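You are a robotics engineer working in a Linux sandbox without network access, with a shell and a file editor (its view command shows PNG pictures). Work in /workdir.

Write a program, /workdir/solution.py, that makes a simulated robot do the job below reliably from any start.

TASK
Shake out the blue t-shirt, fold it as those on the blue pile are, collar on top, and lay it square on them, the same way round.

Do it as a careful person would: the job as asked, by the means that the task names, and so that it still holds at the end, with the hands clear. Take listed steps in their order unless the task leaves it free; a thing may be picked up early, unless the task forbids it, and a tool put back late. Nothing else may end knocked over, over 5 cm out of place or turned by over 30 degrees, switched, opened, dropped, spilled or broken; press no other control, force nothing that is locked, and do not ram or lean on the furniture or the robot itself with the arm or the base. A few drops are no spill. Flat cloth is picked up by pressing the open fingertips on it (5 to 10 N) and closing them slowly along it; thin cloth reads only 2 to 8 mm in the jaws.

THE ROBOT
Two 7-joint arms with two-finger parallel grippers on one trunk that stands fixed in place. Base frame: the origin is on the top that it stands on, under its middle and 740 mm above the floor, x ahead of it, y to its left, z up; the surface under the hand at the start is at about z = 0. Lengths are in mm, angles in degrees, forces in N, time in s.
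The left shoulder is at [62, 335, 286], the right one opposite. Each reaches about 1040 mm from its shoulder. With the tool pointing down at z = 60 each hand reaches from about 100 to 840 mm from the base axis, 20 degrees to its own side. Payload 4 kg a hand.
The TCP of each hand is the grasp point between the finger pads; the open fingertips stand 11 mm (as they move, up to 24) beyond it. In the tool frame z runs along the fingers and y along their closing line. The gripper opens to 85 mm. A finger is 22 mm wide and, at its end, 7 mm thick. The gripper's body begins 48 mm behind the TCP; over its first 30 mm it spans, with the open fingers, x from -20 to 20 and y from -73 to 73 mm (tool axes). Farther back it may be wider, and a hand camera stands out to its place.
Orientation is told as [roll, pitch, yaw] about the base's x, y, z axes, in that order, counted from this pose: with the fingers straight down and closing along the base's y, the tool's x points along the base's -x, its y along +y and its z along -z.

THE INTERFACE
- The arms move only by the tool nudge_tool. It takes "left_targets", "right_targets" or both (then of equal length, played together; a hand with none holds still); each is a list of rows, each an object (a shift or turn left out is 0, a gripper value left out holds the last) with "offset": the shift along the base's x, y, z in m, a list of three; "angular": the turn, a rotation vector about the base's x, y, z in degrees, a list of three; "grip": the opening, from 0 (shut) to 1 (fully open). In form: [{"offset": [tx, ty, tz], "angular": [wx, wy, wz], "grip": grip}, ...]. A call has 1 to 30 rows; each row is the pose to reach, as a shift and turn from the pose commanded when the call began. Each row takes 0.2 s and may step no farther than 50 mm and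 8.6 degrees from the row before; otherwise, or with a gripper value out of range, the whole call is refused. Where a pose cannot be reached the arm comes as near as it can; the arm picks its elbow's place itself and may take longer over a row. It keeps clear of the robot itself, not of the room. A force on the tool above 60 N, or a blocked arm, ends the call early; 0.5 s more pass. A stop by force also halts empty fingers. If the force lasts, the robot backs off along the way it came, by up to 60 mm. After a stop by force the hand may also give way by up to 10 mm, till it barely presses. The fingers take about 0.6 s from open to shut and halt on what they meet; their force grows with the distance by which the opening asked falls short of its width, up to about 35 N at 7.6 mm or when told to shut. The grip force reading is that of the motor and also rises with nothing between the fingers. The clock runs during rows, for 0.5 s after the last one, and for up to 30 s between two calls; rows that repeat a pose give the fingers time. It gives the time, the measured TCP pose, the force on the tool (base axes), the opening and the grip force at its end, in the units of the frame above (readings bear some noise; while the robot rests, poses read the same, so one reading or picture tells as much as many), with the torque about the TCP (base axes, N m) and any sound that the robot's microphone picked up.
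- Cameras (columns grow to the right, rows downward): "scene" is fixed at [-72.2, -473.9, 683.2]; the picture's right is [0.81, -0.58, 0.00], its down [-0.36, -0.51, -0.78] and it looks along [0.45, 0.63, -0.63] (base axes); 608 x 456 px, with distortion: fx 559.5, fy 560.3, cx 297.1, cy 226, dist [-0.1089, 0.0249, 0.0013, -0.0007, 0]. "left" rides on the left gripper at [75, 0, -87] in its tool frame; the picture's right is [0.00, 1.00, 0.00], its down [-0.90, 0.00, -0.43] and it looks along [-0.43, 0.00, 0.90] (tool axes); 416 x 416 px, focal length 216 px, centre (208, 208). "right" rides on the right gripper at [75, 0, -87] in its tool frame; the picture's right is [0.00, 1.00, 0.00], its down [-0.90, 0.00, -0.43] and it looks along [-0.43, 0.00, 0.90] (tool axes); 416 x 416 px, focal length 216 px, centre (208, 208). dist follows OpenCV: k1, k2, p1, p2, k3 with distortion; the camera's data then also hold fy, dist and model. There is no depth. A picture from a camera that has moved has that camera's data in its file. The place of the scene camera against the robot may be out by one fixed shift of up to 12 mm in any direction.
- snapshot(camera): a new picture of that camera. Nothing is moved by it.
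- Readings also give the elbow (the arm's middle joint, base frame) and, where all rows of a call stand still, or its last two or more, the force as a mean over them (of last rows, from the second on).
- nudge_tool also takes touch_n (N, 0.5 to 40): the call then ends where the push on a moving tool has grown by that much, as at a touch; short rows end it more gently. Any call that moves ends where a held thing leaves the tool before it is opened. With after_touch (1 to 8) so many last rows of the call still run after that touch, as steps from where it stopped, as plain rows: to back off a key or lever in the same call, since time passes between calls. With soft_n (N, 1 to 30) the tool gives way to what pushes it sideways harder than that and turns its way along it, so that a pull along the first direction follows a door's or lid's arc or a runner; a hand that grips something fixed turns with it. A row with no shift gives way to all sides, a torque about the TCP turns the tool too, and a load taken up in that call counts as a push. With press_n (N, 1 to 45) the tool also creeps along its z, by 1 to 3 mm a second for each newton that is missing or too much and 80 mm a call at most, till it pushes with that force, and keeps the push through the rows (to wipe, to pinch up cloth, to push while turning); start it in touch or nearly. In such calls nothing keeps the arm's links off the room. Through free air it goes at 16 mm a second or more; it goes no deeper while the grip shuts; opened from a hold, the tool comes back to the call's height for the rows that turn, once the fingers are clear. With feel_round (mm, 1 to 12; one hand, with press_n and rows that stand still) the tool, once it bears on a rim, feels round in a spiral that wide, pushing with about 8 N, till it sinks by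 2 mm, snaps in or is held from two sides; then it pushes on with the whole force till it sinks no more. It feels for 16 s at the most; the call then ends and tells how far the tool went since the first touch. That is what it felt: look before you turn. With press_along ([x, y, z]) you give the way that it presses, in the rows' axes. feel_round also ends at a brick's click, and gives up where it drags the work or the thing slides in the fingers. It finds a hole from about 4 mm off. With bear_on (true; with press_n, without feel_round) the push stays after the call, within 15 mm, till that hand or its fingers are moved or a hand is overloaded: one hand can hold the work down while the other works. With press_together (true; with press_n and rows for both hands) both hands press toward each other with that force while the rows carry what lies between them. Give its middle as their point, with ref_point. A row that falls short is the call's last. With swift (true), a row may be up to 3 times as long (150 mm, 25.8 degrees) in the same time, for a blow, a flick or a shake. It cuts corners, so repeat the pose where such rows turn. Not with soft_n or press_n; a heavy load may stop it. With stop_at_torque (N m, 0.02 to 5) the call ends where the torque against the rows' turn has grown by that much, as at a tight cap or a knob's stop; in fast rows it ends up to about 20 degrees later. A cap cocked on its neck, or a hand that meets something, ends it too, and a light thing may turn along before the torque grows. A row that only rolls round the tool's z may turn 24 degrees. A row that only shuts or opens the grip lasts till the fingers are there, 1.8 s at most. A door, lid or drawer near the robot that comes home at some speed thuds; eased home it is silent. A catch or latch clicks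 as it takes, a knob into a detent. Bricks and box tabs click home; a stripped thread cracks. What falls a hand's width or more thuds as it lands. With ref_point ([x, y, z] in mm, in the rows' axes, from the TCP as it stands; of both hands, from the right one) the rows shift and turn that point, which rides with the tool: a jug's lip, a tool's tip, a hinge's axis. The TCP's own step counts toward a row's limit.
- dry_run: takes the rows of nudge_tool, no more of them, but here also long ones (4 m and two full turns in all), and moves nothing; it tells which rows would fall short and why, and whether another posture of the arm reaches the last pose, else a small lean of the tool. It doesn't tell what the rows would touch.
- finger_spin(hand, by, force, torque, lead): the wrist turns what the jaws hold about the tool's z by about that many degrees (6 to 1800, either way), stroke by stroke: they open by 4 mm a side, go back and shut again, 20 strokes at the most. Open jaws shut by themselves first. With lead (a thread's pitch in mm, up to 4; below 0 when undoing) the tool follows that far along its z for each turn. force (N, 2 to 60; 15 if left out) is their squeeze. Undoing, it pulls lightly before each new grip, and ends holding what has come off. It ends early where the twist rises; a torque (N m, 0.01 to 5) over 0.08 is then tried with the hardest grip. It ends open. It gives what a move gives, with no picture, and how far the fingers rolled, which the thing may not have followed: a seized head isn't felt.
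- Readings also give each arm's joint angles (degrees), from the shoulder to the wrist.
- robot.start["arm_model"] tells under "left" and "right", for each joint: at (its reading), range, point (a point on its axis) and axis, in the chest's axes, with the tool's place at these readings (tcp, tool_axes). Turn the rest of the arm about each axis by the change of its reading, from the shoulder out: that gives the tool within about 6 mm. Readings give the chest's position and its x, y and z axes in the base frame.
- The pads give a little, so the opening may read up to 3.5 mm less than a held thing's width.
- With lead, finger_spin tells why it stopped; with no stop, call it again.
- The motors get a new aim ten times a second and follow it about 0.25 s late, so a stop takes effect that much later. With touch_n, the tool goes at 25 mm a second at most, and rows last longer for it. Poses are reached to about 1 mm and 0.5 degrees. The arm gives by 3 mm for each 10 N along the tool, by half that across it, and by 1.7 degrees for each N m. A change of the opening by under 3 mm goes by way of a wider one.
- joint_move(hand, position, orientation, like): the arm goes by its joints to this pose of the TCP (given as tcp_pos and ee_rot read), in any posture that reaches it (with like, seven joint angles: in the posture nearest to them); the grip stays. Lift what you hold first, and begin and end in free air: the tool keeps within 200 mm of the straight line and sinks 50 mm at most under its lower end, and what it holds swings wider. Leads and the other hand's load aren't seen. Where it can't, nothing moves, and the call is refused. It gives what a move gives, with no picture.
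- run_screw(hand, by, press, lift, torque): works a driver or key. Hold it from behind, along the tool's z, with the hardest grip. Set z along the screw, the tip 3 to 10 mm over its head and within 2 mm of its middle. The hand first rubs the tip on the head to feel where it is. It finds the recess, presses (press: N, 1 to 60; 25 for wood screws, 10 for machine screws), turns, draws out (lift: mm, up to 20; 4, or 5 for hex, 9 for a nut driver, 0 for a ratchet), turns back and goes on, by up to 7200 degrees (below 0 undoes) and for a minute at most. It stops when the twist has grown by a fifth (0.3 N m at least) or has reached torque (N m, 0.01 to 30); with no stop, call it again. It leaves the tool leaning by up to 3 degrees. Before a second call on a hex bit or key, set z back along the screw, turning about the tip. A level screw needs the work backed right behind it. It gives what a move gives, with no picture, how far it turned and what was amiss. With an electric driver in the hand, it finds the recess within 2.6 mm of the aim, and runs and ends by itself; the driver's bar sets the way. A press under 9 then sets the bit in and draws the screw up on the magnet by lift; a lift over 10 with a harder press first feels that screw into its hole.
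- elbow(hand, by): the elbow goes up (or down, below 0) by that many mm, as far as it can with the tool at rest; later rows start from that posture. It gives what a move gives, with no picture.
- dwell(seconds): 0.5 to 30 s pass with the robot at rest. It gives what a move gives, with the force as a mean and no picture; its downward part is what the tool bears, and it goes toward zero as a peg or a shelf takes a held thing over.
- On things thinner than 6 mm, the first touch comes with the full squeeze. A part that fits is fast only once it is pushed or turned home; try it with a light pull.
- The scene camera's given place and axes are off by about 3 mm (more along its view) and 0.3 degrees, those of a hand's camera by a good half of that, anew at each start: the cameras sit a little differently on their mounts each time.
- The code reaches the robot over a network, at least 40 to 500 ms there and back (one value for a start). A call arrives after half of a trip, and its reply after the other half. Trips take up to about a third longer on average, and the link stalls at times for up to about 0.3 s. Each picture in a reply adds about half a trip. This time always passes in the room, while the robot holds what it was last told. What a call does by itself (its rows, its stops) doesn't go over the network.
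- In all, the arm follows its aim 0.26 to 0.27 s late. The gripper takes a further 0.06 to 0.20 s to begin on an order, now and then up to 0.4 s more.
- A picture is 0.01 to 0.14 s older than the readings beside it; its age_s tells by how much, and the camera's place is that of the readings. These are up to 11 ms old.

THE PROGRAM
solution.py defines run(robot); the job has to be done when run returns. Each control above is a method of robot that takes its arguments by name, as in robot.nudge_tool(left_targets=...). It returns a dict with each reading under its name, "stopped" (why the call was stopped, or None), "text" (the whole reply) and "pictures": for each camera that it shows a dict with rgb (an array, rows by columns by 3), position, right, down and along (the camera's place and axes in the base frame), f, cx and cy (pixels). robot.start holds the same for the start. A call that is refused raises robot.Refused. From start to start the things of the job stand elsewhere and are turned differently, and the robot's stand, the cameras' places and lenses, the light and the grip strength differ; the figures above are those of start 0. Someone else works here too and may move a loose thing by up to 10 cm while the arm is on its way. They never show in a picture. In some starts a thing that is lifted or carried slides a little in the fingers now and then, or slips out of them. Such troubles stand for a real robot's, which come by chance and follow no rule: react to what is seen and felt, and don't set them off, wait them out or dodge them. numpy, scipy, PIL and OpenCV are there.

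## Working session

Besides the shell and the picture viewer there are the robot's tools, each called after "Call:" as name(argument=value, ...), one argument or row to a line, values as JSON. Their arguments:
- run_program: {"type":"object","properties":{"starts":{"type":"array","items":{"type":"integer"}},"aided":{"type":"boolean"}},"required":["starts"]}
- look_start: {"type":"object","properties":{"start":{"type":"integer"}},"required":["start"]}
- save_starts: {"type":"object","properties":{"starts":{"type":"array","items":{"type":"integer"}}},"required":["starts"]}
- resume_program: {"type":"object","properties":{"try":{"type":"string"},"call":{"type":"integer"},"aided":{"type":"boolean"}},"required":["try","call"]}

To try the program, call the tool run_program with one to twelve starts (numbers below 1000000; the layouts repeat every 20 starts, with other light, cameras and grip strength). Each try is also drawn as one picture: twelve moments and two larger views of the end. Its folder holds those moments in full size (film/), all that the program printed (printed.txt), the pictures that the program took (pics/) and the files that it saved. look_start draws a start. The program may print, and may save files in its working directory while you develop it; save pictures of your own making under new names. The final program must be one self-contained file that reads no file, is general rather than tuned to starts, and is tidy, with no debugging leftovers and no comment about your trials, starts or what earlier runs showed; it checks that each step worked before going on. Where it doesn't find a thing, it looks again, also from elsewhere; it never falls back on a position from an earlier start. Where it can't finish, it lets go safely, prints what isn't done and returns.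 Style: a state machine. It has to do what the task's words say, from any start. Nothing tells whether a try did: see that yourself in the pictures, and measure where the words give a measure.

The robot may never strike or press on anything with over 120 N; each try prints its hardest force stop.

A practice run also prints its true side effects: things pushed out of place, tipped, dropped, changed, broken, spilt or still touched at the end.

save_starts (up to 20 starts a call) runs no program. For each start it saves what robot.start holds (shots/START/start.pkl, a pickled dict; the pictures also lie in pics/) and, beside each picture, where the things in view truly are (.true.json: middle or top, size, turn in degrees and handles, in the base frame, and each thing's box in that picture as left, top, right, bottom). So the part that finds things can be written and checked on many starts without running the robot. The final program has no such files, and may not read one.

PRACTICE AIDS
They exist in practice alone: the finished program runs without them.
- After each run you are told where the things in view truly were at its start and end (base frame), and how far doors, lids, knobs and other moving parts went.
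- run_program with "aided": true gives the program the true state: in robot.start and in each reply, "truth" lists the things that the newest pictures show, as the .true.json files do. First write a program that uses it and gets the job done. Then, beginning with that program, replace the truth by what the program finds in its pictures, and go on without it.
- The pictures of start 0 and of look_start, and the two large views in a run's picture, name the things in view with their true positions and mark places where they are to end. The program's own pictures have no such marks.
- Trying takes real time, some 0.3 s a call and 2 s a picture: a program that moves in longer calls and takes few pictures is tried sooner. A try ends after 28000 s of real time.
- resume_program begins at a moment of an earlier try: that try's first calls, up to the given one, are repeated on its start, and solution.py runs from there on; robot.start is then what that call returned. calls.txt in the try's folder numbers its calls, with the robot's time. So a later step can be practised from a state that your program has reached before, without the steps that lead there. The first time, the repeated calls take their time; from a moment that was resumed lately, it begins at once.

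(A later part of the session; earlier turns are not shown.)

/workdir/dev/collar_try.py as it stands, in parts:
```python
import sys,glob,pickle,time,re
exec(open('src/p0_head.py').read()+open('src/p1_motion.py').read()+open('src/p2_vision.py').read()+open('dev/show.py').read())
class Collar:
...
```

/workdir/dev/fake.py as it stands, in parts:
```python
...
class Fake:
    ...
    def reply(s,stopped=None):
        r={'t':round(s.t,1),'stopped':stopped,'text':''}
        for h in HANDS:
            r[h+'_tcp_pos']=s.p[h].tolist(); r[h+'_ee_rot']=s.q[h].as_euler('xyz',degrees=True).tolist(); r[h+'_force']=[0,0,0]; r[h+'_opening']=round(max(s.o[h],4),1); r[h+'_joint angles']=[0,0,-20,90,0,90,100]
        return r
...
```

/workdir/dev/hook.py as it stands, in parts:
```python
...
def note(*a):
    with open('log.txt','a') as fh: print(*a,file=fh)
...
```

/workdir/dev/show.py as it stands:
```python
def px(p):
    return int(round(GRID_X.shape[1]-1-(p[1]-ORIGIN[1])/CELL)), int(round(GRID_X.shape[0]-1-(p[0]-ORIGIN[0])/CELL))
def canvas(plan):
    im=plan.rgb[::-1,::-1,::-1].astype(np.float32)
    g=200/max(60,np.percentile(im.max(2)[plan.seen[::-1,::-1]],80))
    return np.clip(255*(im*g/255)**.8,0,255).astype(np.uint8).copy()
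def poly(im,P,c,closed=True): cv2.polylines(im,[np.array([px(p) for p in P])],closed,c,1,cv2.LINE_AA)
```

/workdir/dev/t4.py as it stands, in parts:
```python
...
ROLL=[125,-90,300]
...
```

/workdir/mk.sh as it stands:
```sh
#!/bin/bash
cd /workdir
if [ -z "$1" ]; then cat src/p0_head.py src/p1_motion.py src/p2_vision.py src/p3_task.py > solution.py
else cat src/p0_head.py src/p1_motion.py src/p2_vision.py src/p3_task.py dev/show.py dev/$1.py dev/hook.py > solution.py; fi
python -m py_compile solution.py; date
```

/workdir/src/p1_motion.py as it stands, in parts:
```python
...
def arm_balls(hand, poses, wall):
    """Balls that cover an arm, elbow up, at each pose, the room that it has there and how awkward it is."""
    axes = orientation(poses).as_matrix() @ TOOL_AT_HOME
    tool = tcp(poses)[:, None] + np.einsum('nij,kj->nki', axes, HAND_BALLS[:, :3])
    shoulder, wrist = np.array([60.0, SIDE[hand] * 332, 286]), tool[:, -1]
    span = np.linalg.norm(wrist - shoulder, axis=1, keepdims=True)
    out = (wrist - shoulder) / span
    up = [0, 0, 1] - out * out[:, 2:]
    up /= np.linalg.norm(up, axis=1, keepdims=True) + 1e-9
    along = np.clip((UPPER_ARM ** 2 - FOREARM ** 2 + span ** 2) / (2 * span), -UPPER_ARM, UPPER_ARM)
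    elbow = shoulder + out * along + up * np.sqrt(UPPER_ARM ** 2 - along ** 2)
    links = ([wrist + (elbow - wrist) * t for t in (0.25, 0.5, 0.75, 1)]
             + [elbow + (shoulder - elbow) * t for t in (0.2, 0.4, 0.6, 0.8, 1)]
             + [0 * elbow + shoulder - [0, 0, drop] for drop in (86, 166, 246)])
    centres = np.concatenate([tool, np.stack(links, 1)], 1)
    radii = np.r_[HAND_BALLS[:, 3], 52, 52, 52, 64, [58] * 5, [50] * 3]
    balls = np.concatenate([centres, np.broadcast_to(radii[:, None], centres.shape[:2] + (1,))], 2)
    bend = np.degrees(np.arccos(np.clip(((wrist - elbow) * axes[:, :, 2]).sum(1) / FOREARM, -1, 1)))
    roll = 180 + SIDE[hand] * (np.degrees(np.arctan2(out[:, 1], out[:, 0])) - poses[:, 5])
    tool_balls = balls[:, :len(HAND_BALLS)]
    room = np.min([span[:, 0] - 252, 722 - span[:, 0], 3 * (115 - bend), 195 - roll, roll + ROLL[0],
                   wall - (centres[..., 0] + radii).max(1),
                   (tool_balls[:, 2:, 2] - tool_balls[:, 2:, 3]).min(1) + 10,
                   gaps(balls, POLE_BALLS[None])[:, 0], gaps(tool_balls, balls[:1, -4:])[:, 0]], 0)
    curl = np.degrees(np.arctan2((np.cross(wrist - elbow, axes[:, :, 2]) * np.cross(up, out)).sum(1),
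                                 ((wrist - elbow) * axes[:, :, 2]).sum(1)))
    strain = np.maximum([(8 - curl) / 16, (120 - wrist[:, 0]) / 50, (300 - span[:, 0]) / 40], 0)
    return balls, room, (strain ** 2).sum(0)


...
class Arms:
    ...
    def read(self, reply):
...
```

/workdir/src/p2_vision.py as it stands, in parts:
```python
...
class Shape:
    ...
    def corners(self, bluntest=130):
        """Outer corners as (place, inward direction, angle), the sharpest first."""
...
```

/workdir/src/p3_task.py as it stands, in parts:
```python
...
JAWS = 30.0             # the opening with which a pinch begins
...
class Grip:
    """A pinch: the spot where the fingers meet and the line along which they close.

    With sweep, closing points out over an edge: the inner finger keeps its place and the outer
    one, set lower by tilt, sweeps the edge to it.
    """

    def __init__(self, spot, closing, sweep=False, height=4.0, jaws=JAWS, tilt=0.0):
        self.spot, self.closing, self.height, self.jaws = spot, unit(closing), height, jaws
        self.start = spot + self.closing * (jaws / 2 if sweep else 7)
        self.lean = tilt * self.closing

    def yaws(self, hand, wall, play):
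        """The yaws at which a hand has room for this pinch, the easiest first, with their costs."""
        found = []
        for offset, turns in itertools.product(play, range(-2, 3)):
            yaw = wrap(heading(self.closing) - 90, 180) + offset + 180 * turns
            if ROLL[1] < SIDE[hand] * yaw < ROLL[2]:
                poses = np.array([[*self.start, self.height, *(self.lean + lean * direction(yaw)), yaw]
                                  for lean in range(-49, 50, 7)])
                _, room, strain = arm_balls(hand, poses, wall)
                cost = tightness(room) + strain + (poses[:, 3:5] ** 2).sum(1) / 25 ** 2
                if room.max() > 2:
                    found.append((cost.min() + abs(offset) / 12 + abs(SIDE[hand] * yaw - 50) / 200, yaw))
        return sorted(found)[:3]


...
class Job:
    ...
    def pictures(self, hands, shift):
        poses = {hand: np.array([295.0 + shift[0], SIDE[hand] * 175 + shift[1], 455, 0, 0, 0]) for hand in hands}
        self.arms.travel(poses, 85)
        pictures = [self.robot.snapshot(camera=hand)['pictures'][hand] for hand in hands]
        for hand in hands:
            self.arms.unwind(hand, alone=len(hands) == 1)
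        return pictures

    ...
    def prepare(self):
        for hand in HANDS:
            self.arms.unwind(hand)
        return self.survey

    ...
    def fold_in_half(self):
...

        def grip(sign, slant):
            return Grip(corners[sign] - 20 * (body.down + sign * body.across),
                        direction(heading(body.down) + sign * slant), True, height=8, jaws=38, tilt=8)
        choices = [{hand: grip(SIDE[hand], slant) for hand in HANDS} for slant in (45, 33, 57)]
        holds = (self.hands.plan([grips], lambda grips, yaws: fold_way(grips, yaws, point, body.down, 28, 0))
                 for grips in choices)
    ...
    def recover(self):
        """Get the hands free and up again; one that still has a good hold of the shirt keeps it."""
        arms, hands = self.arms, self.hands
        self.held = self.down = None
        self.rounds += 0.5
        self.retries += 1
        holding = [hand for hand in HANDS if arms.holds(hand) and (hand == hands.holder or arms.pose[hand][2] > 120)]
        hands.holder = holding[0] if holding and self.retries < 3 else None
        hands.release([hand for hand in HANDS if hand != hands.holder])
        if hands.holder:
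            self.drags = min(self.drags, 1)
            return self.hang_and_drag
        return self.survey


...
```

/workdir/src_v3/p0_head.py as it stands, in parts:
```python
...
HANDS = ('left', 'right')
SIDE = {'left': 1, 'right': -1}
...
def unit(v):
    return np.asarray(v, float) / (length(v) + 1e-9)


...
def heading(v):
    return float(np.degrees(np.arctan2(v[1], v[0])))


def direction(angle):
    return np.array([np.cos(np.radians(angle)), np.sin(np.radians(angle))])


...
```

```bash
cd /workdir && python - <<'E'
import re
p='src/p1_motion.py'; s=open(p).read()
s=s.replace("roll + ROLL[0],","roll + 185,")
s=s.replace("strain = np.maximum([(8 - curl) / 16, (120 - wrist[:, 0]) / 50, (300 - span[:, 0]) / 40], 0)",
"strain = np.maximum([(8 - curl) / 16, (120 - wrist[:, 0]) / 50, (300 - span[:, 0]) / 40, (-100 - roll) / 25], 0)")
open(p,'w').write(s)
p='src/p3_task.py'; s=open(p).read()
s=s.replace("""    one, set lower by tilt, sweeps the edge to it.
    \"\"\"

    def __init__(self, spot, closing, sweep=False, height=4.0, jaws=JAWS, tilt=0.0):
        self.spot, self.closing, self.height, self.jaws = spot, unit(closing), height, jaws
""","""    one, set lower by tilt, sweeps the edge to it. turns is the range of the left hand's yaw.
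    \"\"\"

    def __init__(self, spot, closing, sweep=False, height=4.0, jaws=JAWS, tilt=0.0, turns=(-90, 300)):
        self.spot, self.closing, self.height, self.jaws, self.turns = spot, unit(closing), height, jaws, turns
""")
s=s.replace("if ROLL[1] < SIDE[hand] * yaw < ROLL[2]:","if self.turns[0] < SIDE[hand] * yaw < self.turns[1]:")
s=s.replace("True, height=8, jaws=38, tilt=8)","True, 8, 38, tilt=8, turns=(200, 360))")
open(p,'w').write(s)
E
grep -n ROLL src/*.py; python dev/half.py; grep -A8 -E "^\[185" runs/012*/printed.txt | cut -c1-220
```

```text
    [492, 168, 8, -24, 35, 315] r6 s6.0 q[166, -49, 174, 133, 61, -39, 175] [492, 4, 8, -24, -35, -315] r6 s13.0 q[46, 51, 28, 128, 46, -53, 142] gap 134
    [464, 155, 71, -10, 30, 311] r18 s1.7 q[133, -64, 101, 126, 76, 35, 156] [464, 17, 71, -10, -30, -311] r18 s5.5 q[49, 38, 31, 117, 93, -39, 98] gap 107
    [408, 155, 132, 0, 20, 296] r56 s1.1 q[141, -75, 72, 120, 66, 77, 160] [408, 17, 132, 0, -30, -296] r41 s3.0 q[53, 30, 35, 114, 115, -50, 90] gap 111
    [312, 155, 162, 0, 20, 270] r69 s0.0 q[146, -78, 54, 132, 61, 88, 163] [311, 17, 163, 10, -20, -270] r57 s1.2 q[68, 24, 42, 111, 134, -59, 89] gap 110
    [215, 155, 140, 10, 10, 244] r49 s0.0 q[162, -80, 52, 136, 52, 93, 168] [215, 18, 141, 10, -10, -244] r67 s0.5 q[91, 24, 49, 117, 140, -55, 98] gap 60
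    [159, 155, 86, 20, 0, 229] r47 s0.0 q[174, -90, 62, 136, 55, 94, 174] [159, 18, 87, 10, -10, -229] r58 s0.2 q[96, 28, 46, 126, 128, -45, 118] gap 49
    [144, 155, 28, 20, -10, 225] r58 s0.0 q[175, -95, 75, 139, 63, 93, 175]! [144, 18, 28, 10, -10, -225] r28 s0.1 q[88, 34, 33, 130, 115, -35, 134] gap 29
    [302, 156, 16, 7, 0, 90] r61 s0.0 q[25, 33, -8, 128, 1, 26, 57] [302, 16, 16, 7, -21, -270] r56 s1.4 q[170, -81, 92, 125, 87, 61, 155] gap 34
    [258, 156, 90, 0, 0, 90] r46 s0.0 q[35, 15, -7, 135, 4, 31, 45] [258, 16, 90, 10, -20, -270] r52 s1.7 q[172, -74, 83, 125, 73, 64, 153] gap 35
    [208, 156, 190, 0, 0, 90] r78 s0.0 q[37, -3, -12, 129, -1, 54, 42] [208, 16, 190, 20, -20, -270] r53 s1.7 q[172, -70, 70, 117, 53, 71, 157] gap 35
    [188, 156, 263, 0, 0, 90] r118 s0.0 q[37, -11, -13, 120, -3, 71, 41] [188, 16, 263, 20, -20, -270] r50 s1.9 q[171, -62, 64, 112, 43, 75, 157] gap 35
    [431, -193, 263, 0, 10, 91] r30 s0.0 q[46, 43, -13, 50, 3, 80, 33] [433, -333, 263, 0, -20, -269] r28 s0.0 q[134, -82, 35, 116, 57, 112, 174]! gap 45
    [431, -193, 201, 0, 10, 91] r30 s0.0 q[45, 44, -13, 59, 3, 70, 34] [433, -333, 201, 0, -20, -269] r28 s0.0 q[135, -89, 38, 120, 62, 114, 175]! gap 45
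    [386, -194, 193, 0, 10, 91] r75 s0.0 q[48, 40, -13, 67, 3, 65, 30] [388, -334, 193, 0, -20, -269] r73 s0.0 q[134, -91, 33, 123, 56, 117, 175]! gap 45
    [321, -195, 157, 0, 0, 91] r100 s0.0 q[59, 44, -10, 65, 7, 71, 21] [323, -335, 157, 0, -20, -269] r90 s0.0 q[130, -96, 31, 131, 51, 117, 175]! gap 32
    [256, -196, 97, 0, 0, 91] r86 s0.0 q[64, 44, -9, 77, 8, 60, 14] [258, -336, 97, 10, -20, -269] r53 s0.0 q[126, -106, 37, 136, 47, 117, 175]! gap 35
    [231, -196, 66, -10, 0, 91] r44 s0.0 q[76, 44, -3, 84, 15, 51, 1] [233, -336, 66, 10, -20, -269] r21 s0.5 q[124, -111, 39, 141, 48, 117, 175]! gap 36
    [542, 168, 8, -9, 21, 315] r41 s2.7 q[-35, 81, -83, 108, 86, 59, 153] [542, 4, 8, -4, -16, -315] r22 s6.4 q[-6, 72, -71, 89, 72, 56, 147] gap 104
    [514, 155, 71, 0, 20, 311] r46 s2.4 q[-32, 82, -97, 101, 74, 76, 160] [514, 17, 71, 0, -20, -311] r27 s5.4 q[-9, 76, -87, 90, 72, 67, 150] gap 86
    [458, 155, 132, 0, 20, 296] r60 s1.0 q[-32, 82, -110, 108, 72, 87, 164] [458, 17, 132, 10, -20, -296] r42 s3.0 q[-7, 81, -103, 86, 69, 85, 162] gap 102
    [362, 155, 162, 0, 10, 270] r74 s0.2 q[-23, 77, -119, 118, 66, 98, 168] [361, 17, 163, 10, -20, -270] r62 s0.9 q[-5, 83, -115, 101, 71, 91, 168] gap 82
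    [265, 155, 140, 0, 10, 244] r47 s0.0 q[-13, 80, -127, 134, 62, 100, 168] [265, 18, 141, 10, -10, -244] r73 s0.2 q[8, 83, -115, 109, 71, 98, 174] gap 63
    [209, 155, 86, 10, 0, 229] r49 s0.0 q[-1, 90, -121, 133, 61, 104, 172] [209, 18, 87, 10, -10, -229] r81 s0.0 q[15, 93, -117, 119, 79, 101, 175] gap 45
    [194, 155, 28, 20, 0, 225] r58 s0.0 q[2, 112, -126, 133, 66, 117, 175]! [194, 18, 28, 10, -10, -225] r76 s0.0 q[23, 110, -125, 124, 91, 116, 175] gap 46
    [352, 156, 16, 7, 0, 90] r61 s0.0 q[24, 35, -5, 120, -1, 31, 63] [352, 16, 16, 7, -21, -270] r57 s1.0 q[168, -86, 88, 117, 85, 68, 165] gap 34
    [308, 156, 90, 0, 0, 90] r82 s0.0 q[32, 18, -3, 129, 2, 33, 53] [308, 16, 90, 10, -20, -270] r57 s1.2 q[170, -79, 80, 118, 73, 72, 161] gap 35
    [258, 156, 190, 0, 0, 90] r103 s0.0 q[35, 1, -7, 124, 0, 54, 49] [258, 16, 190, 10, -20, -270] r52 s1.7 q[170, -66, 70, 117, 58, 73, 157] gap 35
    [238, 156, 263, 0, 0, 90] r136 s0.0 q[35, -6, -8, 116, -1, 70, 47] [238, 16, 263, 10, -20, -270] r50 s2.0 q[170, -58, 64, 110, 48, 77, 159] gap 35
    [531, -193, 263, -10, 10, 91] r30 s0.0 q[46, 47, -7, 40, 7, 78, 38] [533, -333, 263, 0, -20, -269] r28 s0.0 q[138, -82, 42, 110, 69, 110, 175]! gap 48
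    [531, -193, 201, -10, 10, 91] r44 s0.0 q[46, 48, -7, 50, 7, 68, 38] [533, -333, 201, 0, -20, -269] r28 s0.0 q[138, -85, 47, 115, 73, 110, 175]! gap 48
    [486, -194, 193, -10, 10, 91] r84 s0.0 q[49, 44, -7, 60, 7, 62, 34] [488, -334, 193, 0, -20, -269] r73 s0.0 q[136, -87, 45, 119, 69, 110, 175]! gap 48
    [421, -195, 157, -10, 0, 91] r83 s0.0 q[59, 47, -3, 60, 11, 69, 25] [423, -335, 157, 0, -20, -269] r114 s0.0 q[135, -94, 39, 125, 64, 115, 175]! gap 35
    [356, -196, 97, -10, 0, 91] r108 s0.0 q[65, 46, -2, 73, 12, 57, 17] [358, -336, 97, 0, -20, -269] r92 s0.0 q[131, -101, 40, 135, 62, 115, 175]! gap 35
    [331, -196, 66, -10, 0, 91] r96 s0.0 q[67, 47, -1, 77, 13, 52, 13] [333, -336, 66, 0, -20, -269] r60 s0.0 q[129, -105, 41, 140, 63, 115, 175]! gap 35
525 470 ['62/308 22/83', '51/315 20/90', '55/322 15/97', '68/308 23/83', '56/315 26/90', '53/322 19/97']
525 485 ['79/308 22/83', '58/315 19/90', '78/322 14/97', '81/308 23/83', '61/315 25/90', '77/322 18/97']
525 498 ['NONE 22/83', '87/315 19/90', '101/334 14/97', 'NONE 22/83', '86/315 23/90', '97/334 17/97']
525 510 ['NONE 22/83', '102/327 18/90', 'NONE 14/97', 'NONE 22/83', '102/327 23/90', 'NONE 17/97']
575 490 ['52/308 22/83', '47/315 19/90', '48/322 14/97', '59/308 21/83', '51/315 23/90', '45/322 17/97']
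575 525 ['54/308 22/83', '48/315 17/90', '51/322 13/97', '59/308 21/83', '49/315 21/90', '50/322 15/97']
575 550 ['NONE 22/83', '82/315 16/90', 'NONE 13/97', 'NONE 21/83', '81/315 19/90', 'NONE 14/97']
625 510 ['49/308 23/83', '45/315 19/90', '46/322 14/97', '55/308 21/83', '48/315 21/90', '44/322 15/97']
625 550 ['45/308 23/83', '42/315 17/90', '43/322 13/97', '51/308 21/83', '43/315 19/90', '41/322 14/97']
625 580 ['56/308 21/83', '45/315 17/90', '54/322 13/97', '59/308 21/83', '47/315 17/90', '53/322 13/97']
[185, 200, 330] 490 95 0
cost 31.3757857083766 {'left': [484.0, 178.0, 8.0, -19.0, 30.0, 315.0], 'right': [484.0, 14.0, 8.0, -14.0, -25.0, -315.0]}
down [484, 178, 16, -19, 31, 315] q[12, 44, 20, 131, -106, 46, -31] [484, 14, 16, -14, -25, -315] q[48, 44, 25, 117, -101, 30, -73] 39.2
  on [400, 166, 133, 0, 10, 296] q[51, 22, 44, 118, -34, 49, -102] [400, 28, 131, 0, -10, -296] q[69, 34, 42, 100, -38, 54, -126] 41.4
  on [207, 163, 139, 0, 0, 244] q[76, 1, 28, 137, -1, 42, -111] [206, 27, 140, 0, -10, -244] q[89, 17, 31, 120, -22, 39, -107] 43.8
  on [136, 166, 85, 20, -10, 225] q[66, 22, 21, 133, -19, 49, -74] [136, 27, 85, 10, -10, -225] q[75, 23, 12, 126, -36, 32, -79] 45.6
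look [296, 176, 456, 0, 0, 0] q[71, -5, 34, 79, 3, 105, 143] [295, -175, 454, 0, 0, 0] q[72, -5, 34, 79, 3, 105, 143] 54.7
look [295, 175, 455, 0, 0, 0] q[22, -3, -10, 78, 0, 105, 148] [293, -173, 455, 0, 0, 0] q[21, -3, -12, 78, -1, 105, 147] 65.0
[185, 200, 330] 502 95 4
NONE
MISHAP the left hand fell short by 26 mm
  at [295, 175, 520, 0, 0, 0] q[23, 1, -11, 62, 0, 118, 147] [294, -174, 520, 0, 0, 0] q[22, 0, -12, 62, 0, 117, 146] 66.5
look [295, 176, 456, 0, 0, 0] q[22, -3, -10, 77, -1, 105, 148] [294, -177, 454, 0, 0, 0] q[20, -3, -11, 78, -1, 105, 148] 67.5
[125, -90, 300] 502 30 -4
cost 76.34066077407819 {'left': [499.0, 115.0, 8.0, -29.0, 31.0, 143.0], 'right': [487.0, -54.0, 8.0, -27.0, -24.0, -151.0]}
down [498, 115, 16, -29, 31, 144] q[-33, 75, -66, 135, -35, -46, 86] [490, -54, 19, -26, -24, -150] q[4, 47, -31, 130, -18, -28, 29] 74.2
  on [419, 102, 133, -10, 20, 119] q[-31, 49, -84, 123, -114, -44, 153] [410, -33, 131, -10, -20, -126] q[40, 20, 10, 120, -38, 25, 55] 77.0
```

```bash
cd /workdir && python - <<'E'
p='src/p1_motion.py'; s=open(p).read()
s=s.replace("""    strain = np.maximum([(8 - curl) / 16, (120 - wrist[:, 0]) / 50, (300 - span[:, 0]) / 40, (-100 - roll) / 25], 0)
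""","""    twist = SIDE[hand] * (poses[:, 5] - np.degrees(np.arctan2(*(poses[:, :2] - shoulder[:2]).T[::-1])))
    strain = np.maximum([(8 - curl) / 16, (120 - wrist[:, 0]) / 50, (300 - span[:, 0]) / 40, (twist - 285) / 15], 0)
""")
open(p,'w').write(s)
p='src/p3_task.py'; s=open(p).read()
s=s.replace("""        def grip(sign, slant):
            return Grip(corners[sign] - 20 * (body.down + sign * body.across),
                        direction(heading(body.down) + sign * slant), True, 8, 38, tilt=8, turns=(200, 360))
        choices = [{hand: grip(SIDE[hand], slant) for hand in HANDS} for slant in (45, 33, 57)]
""","""        def grip(sign, inset, slant):
            return Grip(corners[sign] - inset * body.down - 20 * sign * body.across,
                        direction(heading(body.down) + sign * slant), True, 8, 38, tilt=8, turns=(200, 360))
        choices = [{hand: grip(SIDE[hand], inset, slant) for hand in HANDS}
                   for inset, slant in ((20, 45), (20, 55), (28, 55), (36, 60), (48, 60))]
""")
open(p,'w').write(s)
E
python dev/half.py
```

```text
    [492, 168, 8, -24, 35, 315] r6 s15.9 q[166, -49, 174, 133, 61, -39, 175] [492, 4, 8, -19, -30, -315] r1 s23.3 q[37, 46, 14, 122, 54, -33, 138] gap 133
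    [464, 155, 71, -10, 20, 311] r19 s10.8 q[141, -55, 106, 124, 73, 38, 151] [464, 17, 71, -10, -20, -311] r19 s19.8 q[50, 35, 23, 111, 121, -28, 67] gap 85
    [408, 155, 132, 0, 10, 296] r50 s6.3 q[148, -68, 78, 116, 64, 80, 158] [408, 17, 132, 0, -10, -296] r29 s13.9 q[71, 35, 48, 100, 138, -57, 59] gap 59
    [312, 155, 162, 0, 10, 270] r70 s1.8 q[152, -70, 61, 128, 59, 89, 162] [311, 17, 163, 0, -10, -270] r46 s6.9 q[94, 29, 65, 111, 138, -58, 80] gap 50
    [215, 155, 140, 0, 0, 244] r49 s0.3 q[170, -63, 63, 136, 52, 87, 164] [215, 18, 141, 0, -10, -244] r59 s2.9 q[115, 28, 73, 122, 135, -51, 100] gap 31
    [159, 155, 86, 0, -10, 229] r33 s0.2 q[175, -54, 78, 144, 53, 70, 174]! [159, 18, 87, 10, -10, -229] r58 s1.5 q[104, 32, 58, 126, 123, -51, 124] gap 26
    [144, 155, 28, 10, -10, 225] r29 s0.3 q[175, -74, 88, 145, 68, 72, 174]! [144, 18, 28, 0, -10, -225] r16 s1.2 q[105, 34, 43, 134, 108, -28, 132] gap 28
    [302, 156, 16, 7, 21, 90] r38 s0.1 q[-3, 36, -19, 136, -43, 16, 120] [302, 16, 16, 7, -28, -90] r54 s0.1 q[10, 45, -33, 127, -52, 6, 108] gap 37
    [258, 156, 90, 10, 20, 90] r33 s0.1 q[-1, 20, -17, 137, -31, 32, 102] [258, 16, 90, 10, -30, -90] r72 s0.0 q[11, 31, -33, 130, -48, 18, 98] gap 39
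    [208, 156, 190, 10, 20, 90] r49 s0.0 q[-4, -3, -19, 134, -28, 56, 92] [208, 16, 190, 0, -30, -90] r51 s0.0 q[19, 4, -32, 133, -42, 25, 74] gap 42
    [188, 156, 263, 10, 20, 90] r93 s0.0 q[-4, -13, -17, 126, -26, 74, 87] [188, 16, 263, -10, -20, -90] r82 s0.0 q[24, -6, -43, 120, -4, 43, 25] gap 28
    [431, -193, 263, 0, 20, 91] r30 s0.0 q[34, 38, -27, 64, 5, 65, 33] [433, -333, 263, -20, -20, -89] r54 s0.0 q[14, 1, 39, 118, -33, 55, 133] gap 28
    [431, -193, 201, 0, 20, 91] r30 s0.0 q[34, 40, -27, 72, 6, 55, 34] [433, -333, 201, -20, -20, -89] r54 s0.0 q[7, 7, 34, 126, -44, 48, 148] gap 28
    [386, -194, 193, 10, 20, 91] r24 s0.0 q[31, 43, -31, 71, 1, 60, 36] [388, -334, 193, -10, -20, -89] r81 s0.0 q[0, 8, 27, 123, -32, 54, 137] gap 28
    [321, -195, 157, 10, 20, 91] r89 s0.0 q[34, 40, -31, 83, 0, 49, 32] [323, -335, 157, -10, -20, -89] r45 s0.0 q[-10, 5, 21, 136, -34, 47, 147] gap 28
    [256, -196, 97, 0, 20, 91] r114 s0.0 q[51, 36, -20, 101, 8, 26, 17] [258, -336, 97, 0, -30, -89] r27 s0.3 q[-43, 21, -3, 138, -31, 46, 158] gap 39
    [231, -196, 66, -10, 10, 91] r57 s0.0 q[74, 39, -3, 97, 17, 33, -1] [233, -336, 66, 10, -30, -89] r40 s0.0 q[-57, 32, -26, 135, -10, 40, 131] gap 30
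    [542, 168, 8, 1, 11, 315] r21 s10.5 q[-26, 83, -87, 94, 78, 77, 158] [542, 4, 8, 1, -11, -315] r20 s18.7 q[-2, 76, -75, 80, 69, 68, 152] gap 86
    [514, 155, 71, 0, 10, 311] r40 s9.8 q[-25, 78, -94, 98, 75, 82, 156] [514, 17, 71, 0, -10, -311] r21 s17.9 q[-1, 74, -85, 83, 72, 77, 149] gap 61
    [458, 155, 132, 0, 10, 296] r53 s5.4 q[-26, 75, -105, 105, 70, 90, 162] [458, 17, 132, 0, -10, -296] r33 s12.1 q[-2, 71, -95, 89, 71, 85, 155] gap 59
    [362, 155, 162, 0, 10, 270] r74 s1.0 q[-23, 76, -118, 118, 66, 98, 168] [361, 17, 163, 0, -10, -270] r51 s5.2 q[1, 71, -105, 101, 71, 90, 163] gap 50
    [265, 155, 140, 0, 0, 244] r77 s0.0 q[-6, 75, -120, 128, 59, 102, 167] [265, 18, 141, 0, -10, -244] r66 s1.6 q[9, 74, -110, 115, 73, 92, 168] gap 31
    [209, 155, 86, 10, 0, 229] r49 s0.0 q[-1, 90, -121, 133, 61, 104, 172] [209, 18, 87, 0, -10, -229] r73 s0.6 q[16, 78, -105, 124, 80, 89, 169] gap 49
    [194, 155, 28, 10, -10, 225] r58 s0.0 q[6, 93, -105, 132, 67, 102, 174] [194, 18, 28, 0, -10, -225] r65 s0.4 q[18, 79, -93, 128, 88, 80, 168] gap 28
    [352, 156, 16, 7, 21, 90] r57 s0.0 q[0, 37, -13, 127, -37, 24, 115] [352, 16, 16, 7, -28, -90] r54 s0.0 q[13, 44, -23, 119, -46, 16, 105] gap 37
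    [308, 156, 90, 10, 20, 90] r79 s0.0 q[2, 23, -12, 129, -29, 37, 102] [308, 16, 90, 0, -30, -90] r69 s0.0 q[9, 31, -36, 130, -49, 8, 100] gap 42
    [258, 156, 190, 10, 20, 90] r85 s0.0 q[0, 4, -13, 128, -25, 56, 92] [258, 16, 190, -10, -20, -90] r94 s0.0 q[60, 5, 2, 126, -5, 26, 35] gap 28
    [238, 156, 263, 10, 20, 90] r120 s0.0 q[0, -5, -13, 121, -24, 72, 87] [238, 16, 263, -10, -20, -90] r126 s0.0 q[62, -3, 0, 118, -1, 42, 28] gap 28
    [531, -193, 263, 0, 20, 91] r30 s0.0 q[35, 48, -16, 41, -2, 77, 44] [533, -333, 263, -20, -20, -89] r54 s0.0 q[22, 17, 52, 104, -46, 64, 139] gap 28
    [531, -193, 201, 0, 20, 91] r30 s0.0 q[34, 49, -17, 51, -2, 67, 46] [533, -333, 201, -20, -20, -89] r54 s0.0 q[8, 20, 34, 111, -49, 53, 145] gap 28
    [486, -194, 193, 10, 20, 91] r24 s0.0 q[33, 52, -20, 49, -6, 74, 46] [488, -334, 193, -10, -20, -89] r87 s0.0 q[1, 19, 24, 108, -36, 58, 133] gap 28
    [421, -195, 157, 10, 20, 91] r89 s0.0 q[34, 47, -21, 67, -7, 60, 44] [423, -335, 157, -10, -20, -89] r83 s0.0 q[-11, 15, 12, 121, -35, 48, 139] gap 28
    [356, -196, 97, 10, 20, 91] r136 s0.0 q[37, 46, -22, 82, -7, 44, 42] [358, -336, 97, -10, -20, -89] r41 s0.0 q[-35, 18, -10, 135, -38, 32, 150] gap 28
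    [331, -196, 66, 0, 20, 91] r112 s0.0 q[48, 42, -14, 95, -3, 27, 34] [333, -336, 66, -10, -30, -89] r31 s0.2 q[-70, 37, -43, 136, -16, 23, 138] gap 42
525 470 ['172/308 22/83', '155/315 25/90', '161/322 24/97', '180/308 23/83', '158/315 26/90', '153/322 25/97']
525 485 ['186/308 22/83', '156/315 23/90', '181/322 24/97', '191/308 23/83', '158/315 25/90', '173/322 24/97']
525 498 ['215/318 22/83', '184/315 23/90', '202/332 22/97', 'NONE 22/83', '181/315 24/90', '193/332 24/97']
525 510 ['NONE 22/83', '220/325 22/90', '218/337 22/97', 'NONE 22/83', '218/325 23/90', '208/337 24/97']
575 490 ['153/308 22/83', '139/315 24/90', '143/322 23/97', '163/308 21/83', '142/315 24/90', '135/322 24/97']
575 525 ['145/308 22/83', '130/315 23/90', '138/322 21/97', '155/308 21/83', '133/315 23/90', '131/322 23/97']
575 550 ['187/318 22/83', '164/315 23/90', '182/332 21/97', 'NONE 21/83', '163/315 23/90', '174/332 22/97']
625 510 ['142/308 23/83', '130/315 23/90', '133/322 24/97', '152/308 21/83', '133/315 22/90', '126/322 23/97']
625 550 ['128/308 23/83', '117/315 22/90', '120/322 21/97', '138/308 21/83', '119/315 22/90', '114/322 21/97']
625 580 ['135/308 23/83', '116/315 22/90', '129/322 21/97', '142/308 21/83', '119/315 22/90', '124/322 23/97']
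```

```bash
cd /workdir && grep -A9 "== place" runs/009_*/log.txt runs/010_*/log.txt | cut -c1-330 | head -60
```

```text
runs/009_start24/log.txt:== place
runs/009_start24/log.txt-PINCH room 17 cost 24.1 {'left': [344.0, 114.0, 16.0, 3.0, 28.0, 84.0], 'right': [339.0, -14.0, 16.0, -2.0, -21.0, -96.0]}
runs/009_start24/log.txt-106 [place] nudge18 t=249.6 w=7 c=0.7 | L 345 124 44 r -0 28 84 F 1 0 0 o=46.3 q -6 39 -24 133 -60 15 143 | R 338 -23 46 r -0 21 -96 F 1 -0 -1 o=46.6 q 20 36 -22 128 -37 5 85
runs/009_start24/log.txt-107 [place] nudge9P t=252.1 w=25 c=0.0 | L 323 127 36 r -0 28 84 F 1 -1 3 o=4.6 q -15 44 -36 137 -66 4 149 | R 316 -20 35 r 0 21 -96 F 0 -0 3 o=2.2 q 20 39 -26 131 -38 -2 84
runs/009_start24/log.txt-109 [place] nudge28 t=258.9 w=73 c=0.0 | L 522 -282 280 r -1 30 88 F 0 0 0 o=4.4 q 41 54 -14 35 -10 70 46 | R 525 -429 280 r -1 20 -92 F -0 -1 -0 o=2.2 q -6 31 30 77 -31 89 127
runs/009_start24/log.txt-111 [place] nudge16 t=263.2 w=40 c=0.0 | L 329 -288 79 r -1 30 88 F 0 -0 0 o=4.4 q 51 49 -15 87 -13 20 44 | R 334 -435 82 r -0 20 -92 F 1 -0 1 o=2.2 q -16 31 29 125 -39 50 164
runs/009_start24/log.txt-114 [place] nudge11 t=266.7 w=27 c=0.0 | L 330 -288 210 r -1 30 88 F 0 1 -0 o=29.6 q 53 38 -12 79 -12 38 39 | R 336 -433 210 r -0 20 -92 F 0 0 -0 o=29.6 q -18 14 23 115 -22 67 141
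runs/009_start24/log.txt-== check
runs/009_start24/log.txt-115 [check] nudge14 t=270.4 w=2 c=0.0 | L 295 56 478 r 0 -0 0 F 0 0 0 o=84.8 q 30 9 -24 66 4 106 126 | R 293 -297 482 r -0 -0 0 F 0 -0 1 o=85.2 q 8 -9 -0 82 0 106 172
runs/009_start24/log.txt-LOOK 10 call 117 wall 628.0 pile (array([ 404., -361.]), 2.0) area 1092.0
--
runs/009_start25/log.txt:== place
runs/009_start25/log.txt-PINCH room 8 cost 19.5 {'left': [311.0, 135.0, 16.0, -0.0, 0.0, 99.0], 'right': [339.0, 1.0, 16.0, 3.0, -21.0, -261.0]}
runs/009_start25/log.txt-106 [place] nudge23 t=217.2 w=4 c=0.4 | L 304 151 278 r 0 -0 60 F -0 1 -0 o=46.4 q 22 2 -14 110 1 68 83 | R 300 -103 256 r -12 3 -158 F -0 -0 0 o=45.9 q 7 4 -26 115 -12 57 -6
runs/009_start25/log.txt-107 [place] nudge18 t=221.4 w=6 c=0.0 | L 311 134 48 r 0 0 99 F 0 -0 -0 o=46.4 q 32 30 -7 129 9 21 34 | R 341 -7 45 r -0 -21 99 F -0 -0 1 o=45.9 q 22 38 -19 121 -30 14 -88
runs/009_start25/log.txt-108 [place] nudge9P t=224.3 w=31 c=0.0 | L 289 130 37 r 0 0 99 F 2 -0 3 o=3.7 q 37 31 -5 133 9 17 30 | R 320 -10 38 r -0 -21 99 F 1 1 4 o=5.2 q 20 39 -23 125 -32 9 -87
runs/009_start25/log.txt-110 [place] nudge27 t=230.4 w=93 c=0.0 | L 513 -237 282 r -20 9 87 F 0 -0 -1 o=3.3 q 52 48 -11 43 21 71 29 | R 525 -384 281 r 1 -10 89 F 0 0 -0 o=4.6 q -10 25 5 80 -12 78 -74
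runs/009_start25/log.txt-112 [place] nudge16 t=234.5 w=87 c=0.0 | L 327 -244 81 r -10 10 88 F 1 -0 2 o=3.3 q 62 48 -11 79 20 41 10 | R 336 -385 83 r 10 -10 88 F 0 0 3 o=4.6 q -14 27 6 124 -13 42 -61
runs/009_start25/log.txt-115 [place] nudge11 t=237.6 w=25 c=0.0 | L 326 -244 211 r -10 10 88 F 0 0 -0 o=29.3 q 60 40 -14 70 17 59 14 | R 337 -383 213 r 10 -10 88 F 0 -0 1 o=30.0 q -12 12 8 114 -8 67 -68
runs/009_start25/log.txt-== check
runs/009_start25/log.txt-116 [check] nudge22 t=242.6 w=3 c=0.0 | L 309 -73 362 r -6 -1 39 F -0 -1 -0 o=85.1 q 39 20 -30 75 12 82 73 | R 313 -336 362 r -6 2 -118 F 1 0 0 o=85.2 q -8 -5 -2 101 -4 88 68
--
runs/009_start26/log.txt:== place
runs/009_start26/log.txt-PINCH room 27 cost 21.6 {'left': [341.0, 174.0, 16.0, 0.0, 21.0, 90.0], 'right': [345.0, 36.0, 16.0, 0.0, -28.0, -90.0]}
runs/009_start26/log.txt-108 [place] nudge17 t=299.2 w=8 c=0.6 | L 340 183 44 r 0 21 90 F -0 1 0 o=46.4 q 0 33 -9 137 -65 18 146 | R 345 25 44 r 0 28 -90 F 0 -1 -0 o=46.3 q 38 38 3 124 -90 24 140
runs/009_start26/log.txt-109 [place] nudge9P t=302.8 w=36 c=0.0 | L 318 184 36 r 0 22 90 F 1 -0 4 o=6.6 q -8 35 -20 141 -79 10 160 | R 322 27 36 r 0 28 -90 F 1 1 6 o=7.9 q 41 39 3 128 -103 24 151
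runs/009_start26/log.txt-111 [place] nudge26 t=310.3 w=71 c=0.0 | L 521 -185 279 r 0 20 90 F 0 -1 -1 o=5.6 q 42 46 -0 45 -15 76 50 | R 524 -343 278 r -0 30 -90 F -0 1 -1 o=5.0 q 4 32 39 83 -44 92 130
runs/009_start26/log.txt-113 [place] nudge16 t=315.4 w=48 c=0.0 | L 329 -190 84 r -0 20 90 F 0 -1 1 o=5.6 q 55 41 -4 95 -18 27 48 | R 333 -347 82 r 0 30 -90 F 0 -0 3 o=5.0 q -10 34 31 130 -51 55 172
runs/009_start26/log.txt-116 [place] nudge11 t=321.1 w=38 c=0.0 | L 330 -190 213 r -0 20 90 F -0 0 -0 o=30.2 q 58 30 1 87 -16 46 43 | R 333 -346 210 r 0 30 -90 F 0 0 1 o=29.8 q -14 13 22 122 -31 69 143
runs/009_start26/log.txt-== check
runs/009_start26/log.txt-117 [check] nudge14 t=325.0 w=3 c=0.0 | L 293 55 478 r 0 0 0 F -1 -0 1 o=84.7 q 40 8 -12 66 2 106 129 | R 295 -295 478 r -0 0 0 F 0 0 -0 o=85.2 q 9 -9 1 83 0 106 172
runs/009_start26/log.txt-LOOK 11 call 119 wall 628.0 pile (array([ 404., -264.]), 1.6) area 72.0
--
runs/009_start28/log.txt:== place
runs/009_start28/log.txt-PINCH room 23 cost 26.8 {'left': [331.0, 110.0, 16.0, 1.0, 28.0, 89.0], 'right': [333.0, -12.0, 16.0, -1.0, -28.0, -91.0]}
runs/009_start28/log.txt-104 [place] nudge17 t=239.6 w=11 c=0.8 | L 331 120 42 r 0 28 89 F 0 -0 0 o=45.8 q -13 42 -36 137 -76 4 154 | R 333 -21 42 r 0 28 -91 F 0 0 0 o=46.5 q 26 37 -6 132 -101 20 157
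runs/009_start28/log.txt-105 [place] nudge9P t=242.2 w=37 c=0.0 | L 309 121 36 r 0 28 89 F 1 1 5 o=4.5 q -24 53 -54 140 -69 -14 146 | R 311 -20 35 r 1 28 -91 F 2 0 6 o=5.8 q 32 38 -2 135 -114 24 168
runs/009_start28/log.txt-107 [place] nudge26 t=252.3 w=109 c=0.0 | L 523 -236 278 r -0 30 90 F -0 0 -0 o=4.5 q 37 47 -12 48 -14 64 51 | R 517 -379 277 r 20 20 -87 F -0 0 -0 o=5.8 q 125 -17 143 103 -19 53 120
runs/009_start28/log.txt-109 [place] nudge16 t=257.4 w=53 c=0.0 | L 332 -243 81 r 11 30 92 F -0 1 1 o=4.0 q 39 50 -23 88 -20 28 56 | R 330 -384 84 r 11 20 -88 F 1 1 1 o=5.8 q 113 -28 147 139 -21 22 146
runs/009_start28/log.txt-112 [place] nudge11 t=261.0 w=35 c=0.0 | L 333 -245 210 r 11 30 92 F 0 0 -2 o=30.1 q 42 39 -18 80 -20 45 48 | R 330 -381 213 r 10 20 -89 F 0 0 -1 o=30.5 q 97 -4 135 128 -23 55 142
runs/009_start28/log.txt-== check
runs/009_start28/log.txt-113 [check] nudge14 t=266.6 w=4 c=0.0 | L 295 58 479 r -0 0 -0 F -0 0 1 o=84.9 q 26 10 -30 66 5 106 126 | R 296 -298 478 r 0 0 0 F -0 -1 0 o=85.1 q 76 -17 45 84 12 108 152
runs/009_start28/log.txt-116 [check] nudge3 t=268.9 w=1 c=0.3 | L 295 57 478 r -0 0 -0 F 0 1 0 o=84.9 q 26 10 -30 66 5 106 126 | R 240 -251 422 r -0 0 0 F -0 1 0 o=85.1 q 73 -21 29 99 10 99 136
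--
runs/010_start47/log.txt:== place
runs/010_start47/log.txt-PINCH cost 26.8 {'left': [226.0, 160.0, 16.0, 7.0, -0.0, 90.0], 'right': [226.0, 4.0, 16.0, 7.0, -28.0, -90.0]}
runs/010_start47/log.txt-113 [place] nudge17 t=275.4 w=13 c=0.7 | L 229 164 41 r 7 -0 90 F -0 -0 1 o=48.0 q -94 -57 -99 138 113 -66 -48 | R 230 -8 40 r -8 28 -91 F 1 -0 -0 o=48.5 q 5 50 -51 138 -50 -14 102
runs/010_start47/log.txt-114 [place] nudge11P t=278.2 w=52 c=0.0 | L 207 164 33 r 7 0 90 F 2 -1 6 o=9.0 q -92 -57 -100 142 110 -64 -46 | R 206 -6 31 r -7 28 -92 F 2 2 7 o=7.0 q 6 56 -56 142 -46 -24 96
runs/010_start47/log.txt-116 [place] nudge26 t=286.0 w=142 c=0.0 | L 424 -172 277 r 1 20 92 F 1 0 -1 o=8.0 q -102 -55 -96 67 105 -96 -104 | R 430 -345 278 r 0 20 -88 F -1 1 -0 o=6.1 q 109 -50 79 101 33 80 59
runs/010_start47/log.txt-118 [place] nudge17 t=292.2 w=118 c=0.0 | L 223 -183 89 r -20 11 90 F 0 1 -0 o=8.0 q -74 -45 -138 101 158 -29 -152 | R 240 -350 88 r -10 20 -90 F 0 0 2 o=6.1 q 98 -62 93 140 49 58 49
runs/010_start47/log.txt-121 [place] nudge10 t=295.6 w=49 c=0.0 | L 209 -176 226 r -20 11 90 F 0 0 0 o=30.3 q -59 -39 -115 93 154 -52 -146 | R 246 -364 224 r -10 20 -90 F 0 -0 -1 o=29.6 q 87 -52 70 126 26 79 59
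runs/010_start47/log.txt-== check
runs/010_start47/log.txt-122 [check] nudge14 t=299.0 w=7 c=0.0 | L 313 56 476 r -1 -0 -0 F -0 0 1 o=85.1 q -90 -18 -110 64 162 -108 -26 | R 314 -294 478 r -0 0 0 F -1 0 0 o=85.3 q 114 -32 52 82 27 116 126
runs/010_start47/log.txt-125 [check] nudge5 t=302.2 w=3 c=0.0 | L 241 254 424 r -1 -0 -0 F 0 1 -0 o=85.1 q -34 -21 -31 98 168 -100 3 | R 314 -295 478 r -0 0 -0 F -1 -0 1 o=85.3 q 114 -32 52 82 27 116 126
```

```bash
cd /workdir && python - <<'E'
p='src/p3_task.py'; s=open(p).read()
s=s.replace("for inset, slant in ((20, 45), (20, 55), (28, 55), (36, 60), (48, 60))]","for inset in (20, 32, 44) for slant in (45, 55, 35)]")
s=s.replace("""            self.drags = min(self.drags, 1)
            return self.hang_and_drag
        return self.survey
""","""            self.drags = min(self.drags, 1)
            return self.hang_and_drag
        return self.prepare
""")
open(p,'w').write(s)
E
python dev/half.py | tail -10; tail -12 runs/012*/printed.txt | cut -c1-250; ls runs/012*; tail -8 runs/012*/calls.txt | cut -c1-200
```

```text
525 470 ['172/308 22/83', '155/315 25/90', '161/322 24/97', '180/308 23/83', '158/315 26/90', '153/322 25/97']
525 485 ['186/308 22/83', '156/315 23/90', '181/322 24/97', '191/308 23/83', '158/315 25/90', '173/322 24/97']
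525 498 ['208/318 22/83', '184/315 23/90', '195/332 22/97', '172/308 22/83', '181/315 24/90', '185/332 24/97']
525 510 ['206/318 22/83', '220/325 22/90', '192/332 22/97', 'NONE 22/83', '218/325 23/90', '183/332 24/97']
575 490 ['153/308 22/83', '139/315 24/90', '143/322 23/97', '163/308 21/83', '142/315 24/90', '135/322 24/97']
575 525 ['145/308 22/83', '130/315 23/90', '138/322 21/97', '155/308 21/83', '133/315 23/90', '131/322 23/97']
575 550 ['182/318 22/83', '164/315 23/90', '175/332 21/97', '151/308 21/83', '163/315 23/90', '168/332 22/97']
625 510 ['142/308 23/83', '130/315 23/90', '133/322 24/97', '152/308 21/83', '133/315 22/90', '126/322 23/97']
625 550 ['128/308 23/83', '117/315 22/90', '120/322 21/97', '138/308 21/83', '119/315 22/90', '114/322 21/97']
625 580 ['135/308 23/83', '116/315 22/90', '129/322 21/97', '142/308 21/83', '119/315 22/90', '124/322 23/97']
  File "solution.py", line 1290, in run
    A.travel({h:np.array([295.0,SIDE[h]*175,455,0,0,0]) for h in HANDS}); say('look')
    ~~~~~~~~^^^^^^^^^^^^^^^^^^^^^^^^^^^^^^^^^^^^^^^^^^^^^^^^^^^^^^^^^^^^
  File "solution.py", line 256, in travel
    self.move([step for step in ways[int(np.argmax(rooms))] if step] + list(then), opening)
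    ~~~~~~~~~^^^^^^^^^^^^^^^^^^^^^^^^^^^^^^^^^^^^^^^^^^^^^^^^^^^^^^^^^^^^^^^^^^^^^^^^^^^^^^
  File "solution.py", line 222, in move
    if self.play(rows[:count], None if opening is None else [opening] * count, **options):
       ~~~~~~~~~^^^^^^^^^^^^^^^^^^^^^^^^^^^^^^^^^^^^^^^^^^^^^^^^^^^^^^^^^^^^^^^^^^^^^^^^^
  File "solution.py", line 205, in play
    raise Mishap(f'the {hand} hand fell short by {miss:.0f} mm')
<run_path>.Mishap: the left hand fell short by 287 mm
calls.txt
film
film.png
pics
printed.txt
solution.py
27 80.0 s nudge_tool
28 82.2 s nudge_tool
29 83.4 s nudge_tool
30 84.2 s nudge_tool
31 85.2 s nudge_tool
32 87.1 s nudge_tool
33 90.6 s joint_move
34 91.4 s nudge_tool
```

```bash
cd /workdir && grep -v "^ \{2,\}File\|^    " runs/012*/printed.txt | tail -8 | cut -c1-250
cat > dev/t5.py <<'E'

LIMIT=520; MISHAPS=5
SHOT_STATES=()
def variant(): pass
def resume(job):
    A=job.arms; A.wall=525
    note('start',{h:(A.pose[h].round().tolist(),A.reply[h+'_joint angles']) for h in HANDS})
    job.recover(); job.prepare()
    try: job.pictures(HANDS,(0,0))
    except Mishap as e:
        job.recover(); job.prepare(); job.pictures(HANDS,(0,0))
    raise SystemExit
E
./mk.sh t5
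```

```text
down [498, 115, 16, -29, 31, 144] q[-33, 75, -66, 135, -35, -46, 86] [490, -54, 19, -26, -24, -150] q[4, 47, -31, 130, -18, -28, 29] 74.2
  on [419, 102, 133, -10, 20, 119] q[-31, 49, -84, 123, -114, -44, 153] [410, -33, 131, -10, -20, -126] q[40, 20, 10, 120, -38, 25, 55] 77.0
  on [225, 118, 138, 0, 10, 54] q[-10, 65, -116, 135, -119, -81, 175] [216, -21, 137, 20, -20, -61] q[30, 20, -8, 123, -36, 47, 109] 80.0
  on [154, 120, 85, 20, 0, 29] q[16, 106, -136, 131, -121, -117, 176] [149, -19, 86, 0, -10, -37] q[76, 16, 7, 135, -16, 20, 88] 82.2
MISHAP the left hand fell short by 289 mm
  at [166, 126, 200, 18, 0, 27] q[16, 89, -144, 121, -135, -117, 175] [167, -37, 211, 0, -9, -32] q[79, -1, 13, 123, -5, 50, 85] 84.2
Traceback (most recent call last):
<run_path>.Mishap: the left hand fell short by 287 mm
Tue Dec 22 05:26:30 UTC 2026
```

Call:
resume_program(
  try="012_start47",
  call=29,
  aided=true,
)

```text
start 47: the program ran to its end; ended at 105 s after 13 calls; force stops 0; side effects: none; picture: runs/013_start47/film.png
truly, at the start (base frame, mm): blue t-shirt middle [125.0, 134.0, 22.0]; folded blue t-shirt middle [305.0, -265.0, 31.0], turned -89.0 degrees; folded blue t-shirt middle [315.0, -261.0, 10.0], turned -91.0 degrees
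truly, at the end (base frame, mm): blue t-shirt middle [125.0, 134.0, 22.0]
```

```bash
cd /workdir && cat runs/013*/log.txt | cut -c1-330
```

```text
start {'left': ([154.0, 119.0, 175.0, 20.0, 0.0, 30.0], [15.4, 91.8, -140.2, 123.4, -132.1, -113.4, 174.5]), 'right': ([150.0, -19.0, 176.0, -0.0, -10.0, -37.0], [80.2, 3.7, 10.3, 126.4, -5.9, 40.8, 77.3])}
== recover
1 [recover] nudge1 t=83.1 w=1 c=0.1 | L 162 120 196 r 10 17 31 F 1 0 0 o=38.4 q 15 92 -140 123 -132 -114 175 | R 150 -22 198 r 8 6 -36 F 0 0 0 o=38.1 q 80 4 10 126 -6 41 77
2 [recover] nudge1 t=84.1 w=1 c=0.0 | L 162 120 197 r 10 17 31 F 1 -0 1 o=45.6 q 16 92 -140 123 -132 -114 175 | R 150 -22 198 r 8 6 -36 F 0 0 -1 o=38.1 q 80 4 10 126 -6 41 77
3 [recover] nudge1 t=84.9 w=2 c=0.0 | L 163 120 196 r 10 17 31 F -0 -0 0 o=45.6 q 15 92 -140 123 -132 -114 175 | R 150 -22 198 r 8 6 -36 F -1 0 1 o=38.1 q 80 4 10 126 -6 41 77
4 [recover] nudge1 t=85.8 w=1 c=0.0 | L 163 120 196 r 10 17 31 F -0 0 -0 o=45.6 q 15 92 -140 123 -132 -114 175 | R 150 -22 198 r 8 6 -36 F 1 -1 1 o=38.1 q 80 4 10 126 -6 41 77
5 [recover] nudge1 t=86.8 w=1 c=0.0 | L 163 120 196 r 10 17 31 F 1 0 1 o=45.6 q 15 92 -140 123 -132 -114 175 | R 150 -22 198 r 8 6 -36 F -1 1 0 o=45.3 q 80 4 10 126 -6 41 77
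6 [recover] nudge1 t=87.6 w=1 c=0.0 | L 163 120 196 r 10 17 31 F -1 0 1 o=45.6 q 15 92 -140 123 -132 -114 175 | R 150 -22 198 r 8 6 -36 F -0 -0 0 o=45.3 q 80 4 10 126 -6 41 77
== prepare
7 [prepare] nudge13 t=88.6 w=2 c=0.0 | L 174 108 196 r 6 16 28 F -1 0 -0 o=45.6 q 18 92 -143 123 -130 -117 175 | R 186 -95 223 r 7 6 -38 F -0 0 0 o=45.3 q 73 -5 16 129 -5 49 87
   !! left hand out of reach, approached as far as the arm can: row 2 (row 2: joint 6, 7 at its end (1 is at the shoulder); short by 21.0 mm and 4.0 degrees)
8 [prepare] joint0 t=97.3 w=10 c=0.0 | L 328 -51 180 r -25 -16 4 F -0 -0 -0 o=45.6 q 53 16 -1 124 -4 11 129 | R 186 -94 222 r 7 5 -38 F 0 1 0 o=45.3 q 73 -5 16 129 -4 49 87
9 [prepare] nudge6 t=99.1 w=3 c=0.0 | L 328 -51 180 r -25 -16 4 F 0 1 -0 o=45.6 q 53 16 -1 124 -4 11 129 | R 240 -250 421 r 0 -0 0 F 0 -0 0 o=45.3 q 79 -22 31 100 11 99 132
10 [prepare] joint0 t=102.7 w=4 c=0.0 | L 328 -51 180 r -25 -16 4 F -0 0 0 o=45.6 q 53 16 -1 124 -4 11 129 | R 240 -250 423 r 0 -0 -0 F 0 0 0 o=45.3 q 18 -16 -3 98 -1 98 158
11 [prepare] nudge9 t=105.1 w=4 c=0.0 | L 295 177 480 r -0 -0 -0 F -0 0 1 o=85.1 q 43 -4 9 78 0 105 147 | R 296 -174 478 r 0 0 -0 F 0 1 -0 o=85.4 q 22 -2 -10 77 -1 105 148
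LIMIT
```

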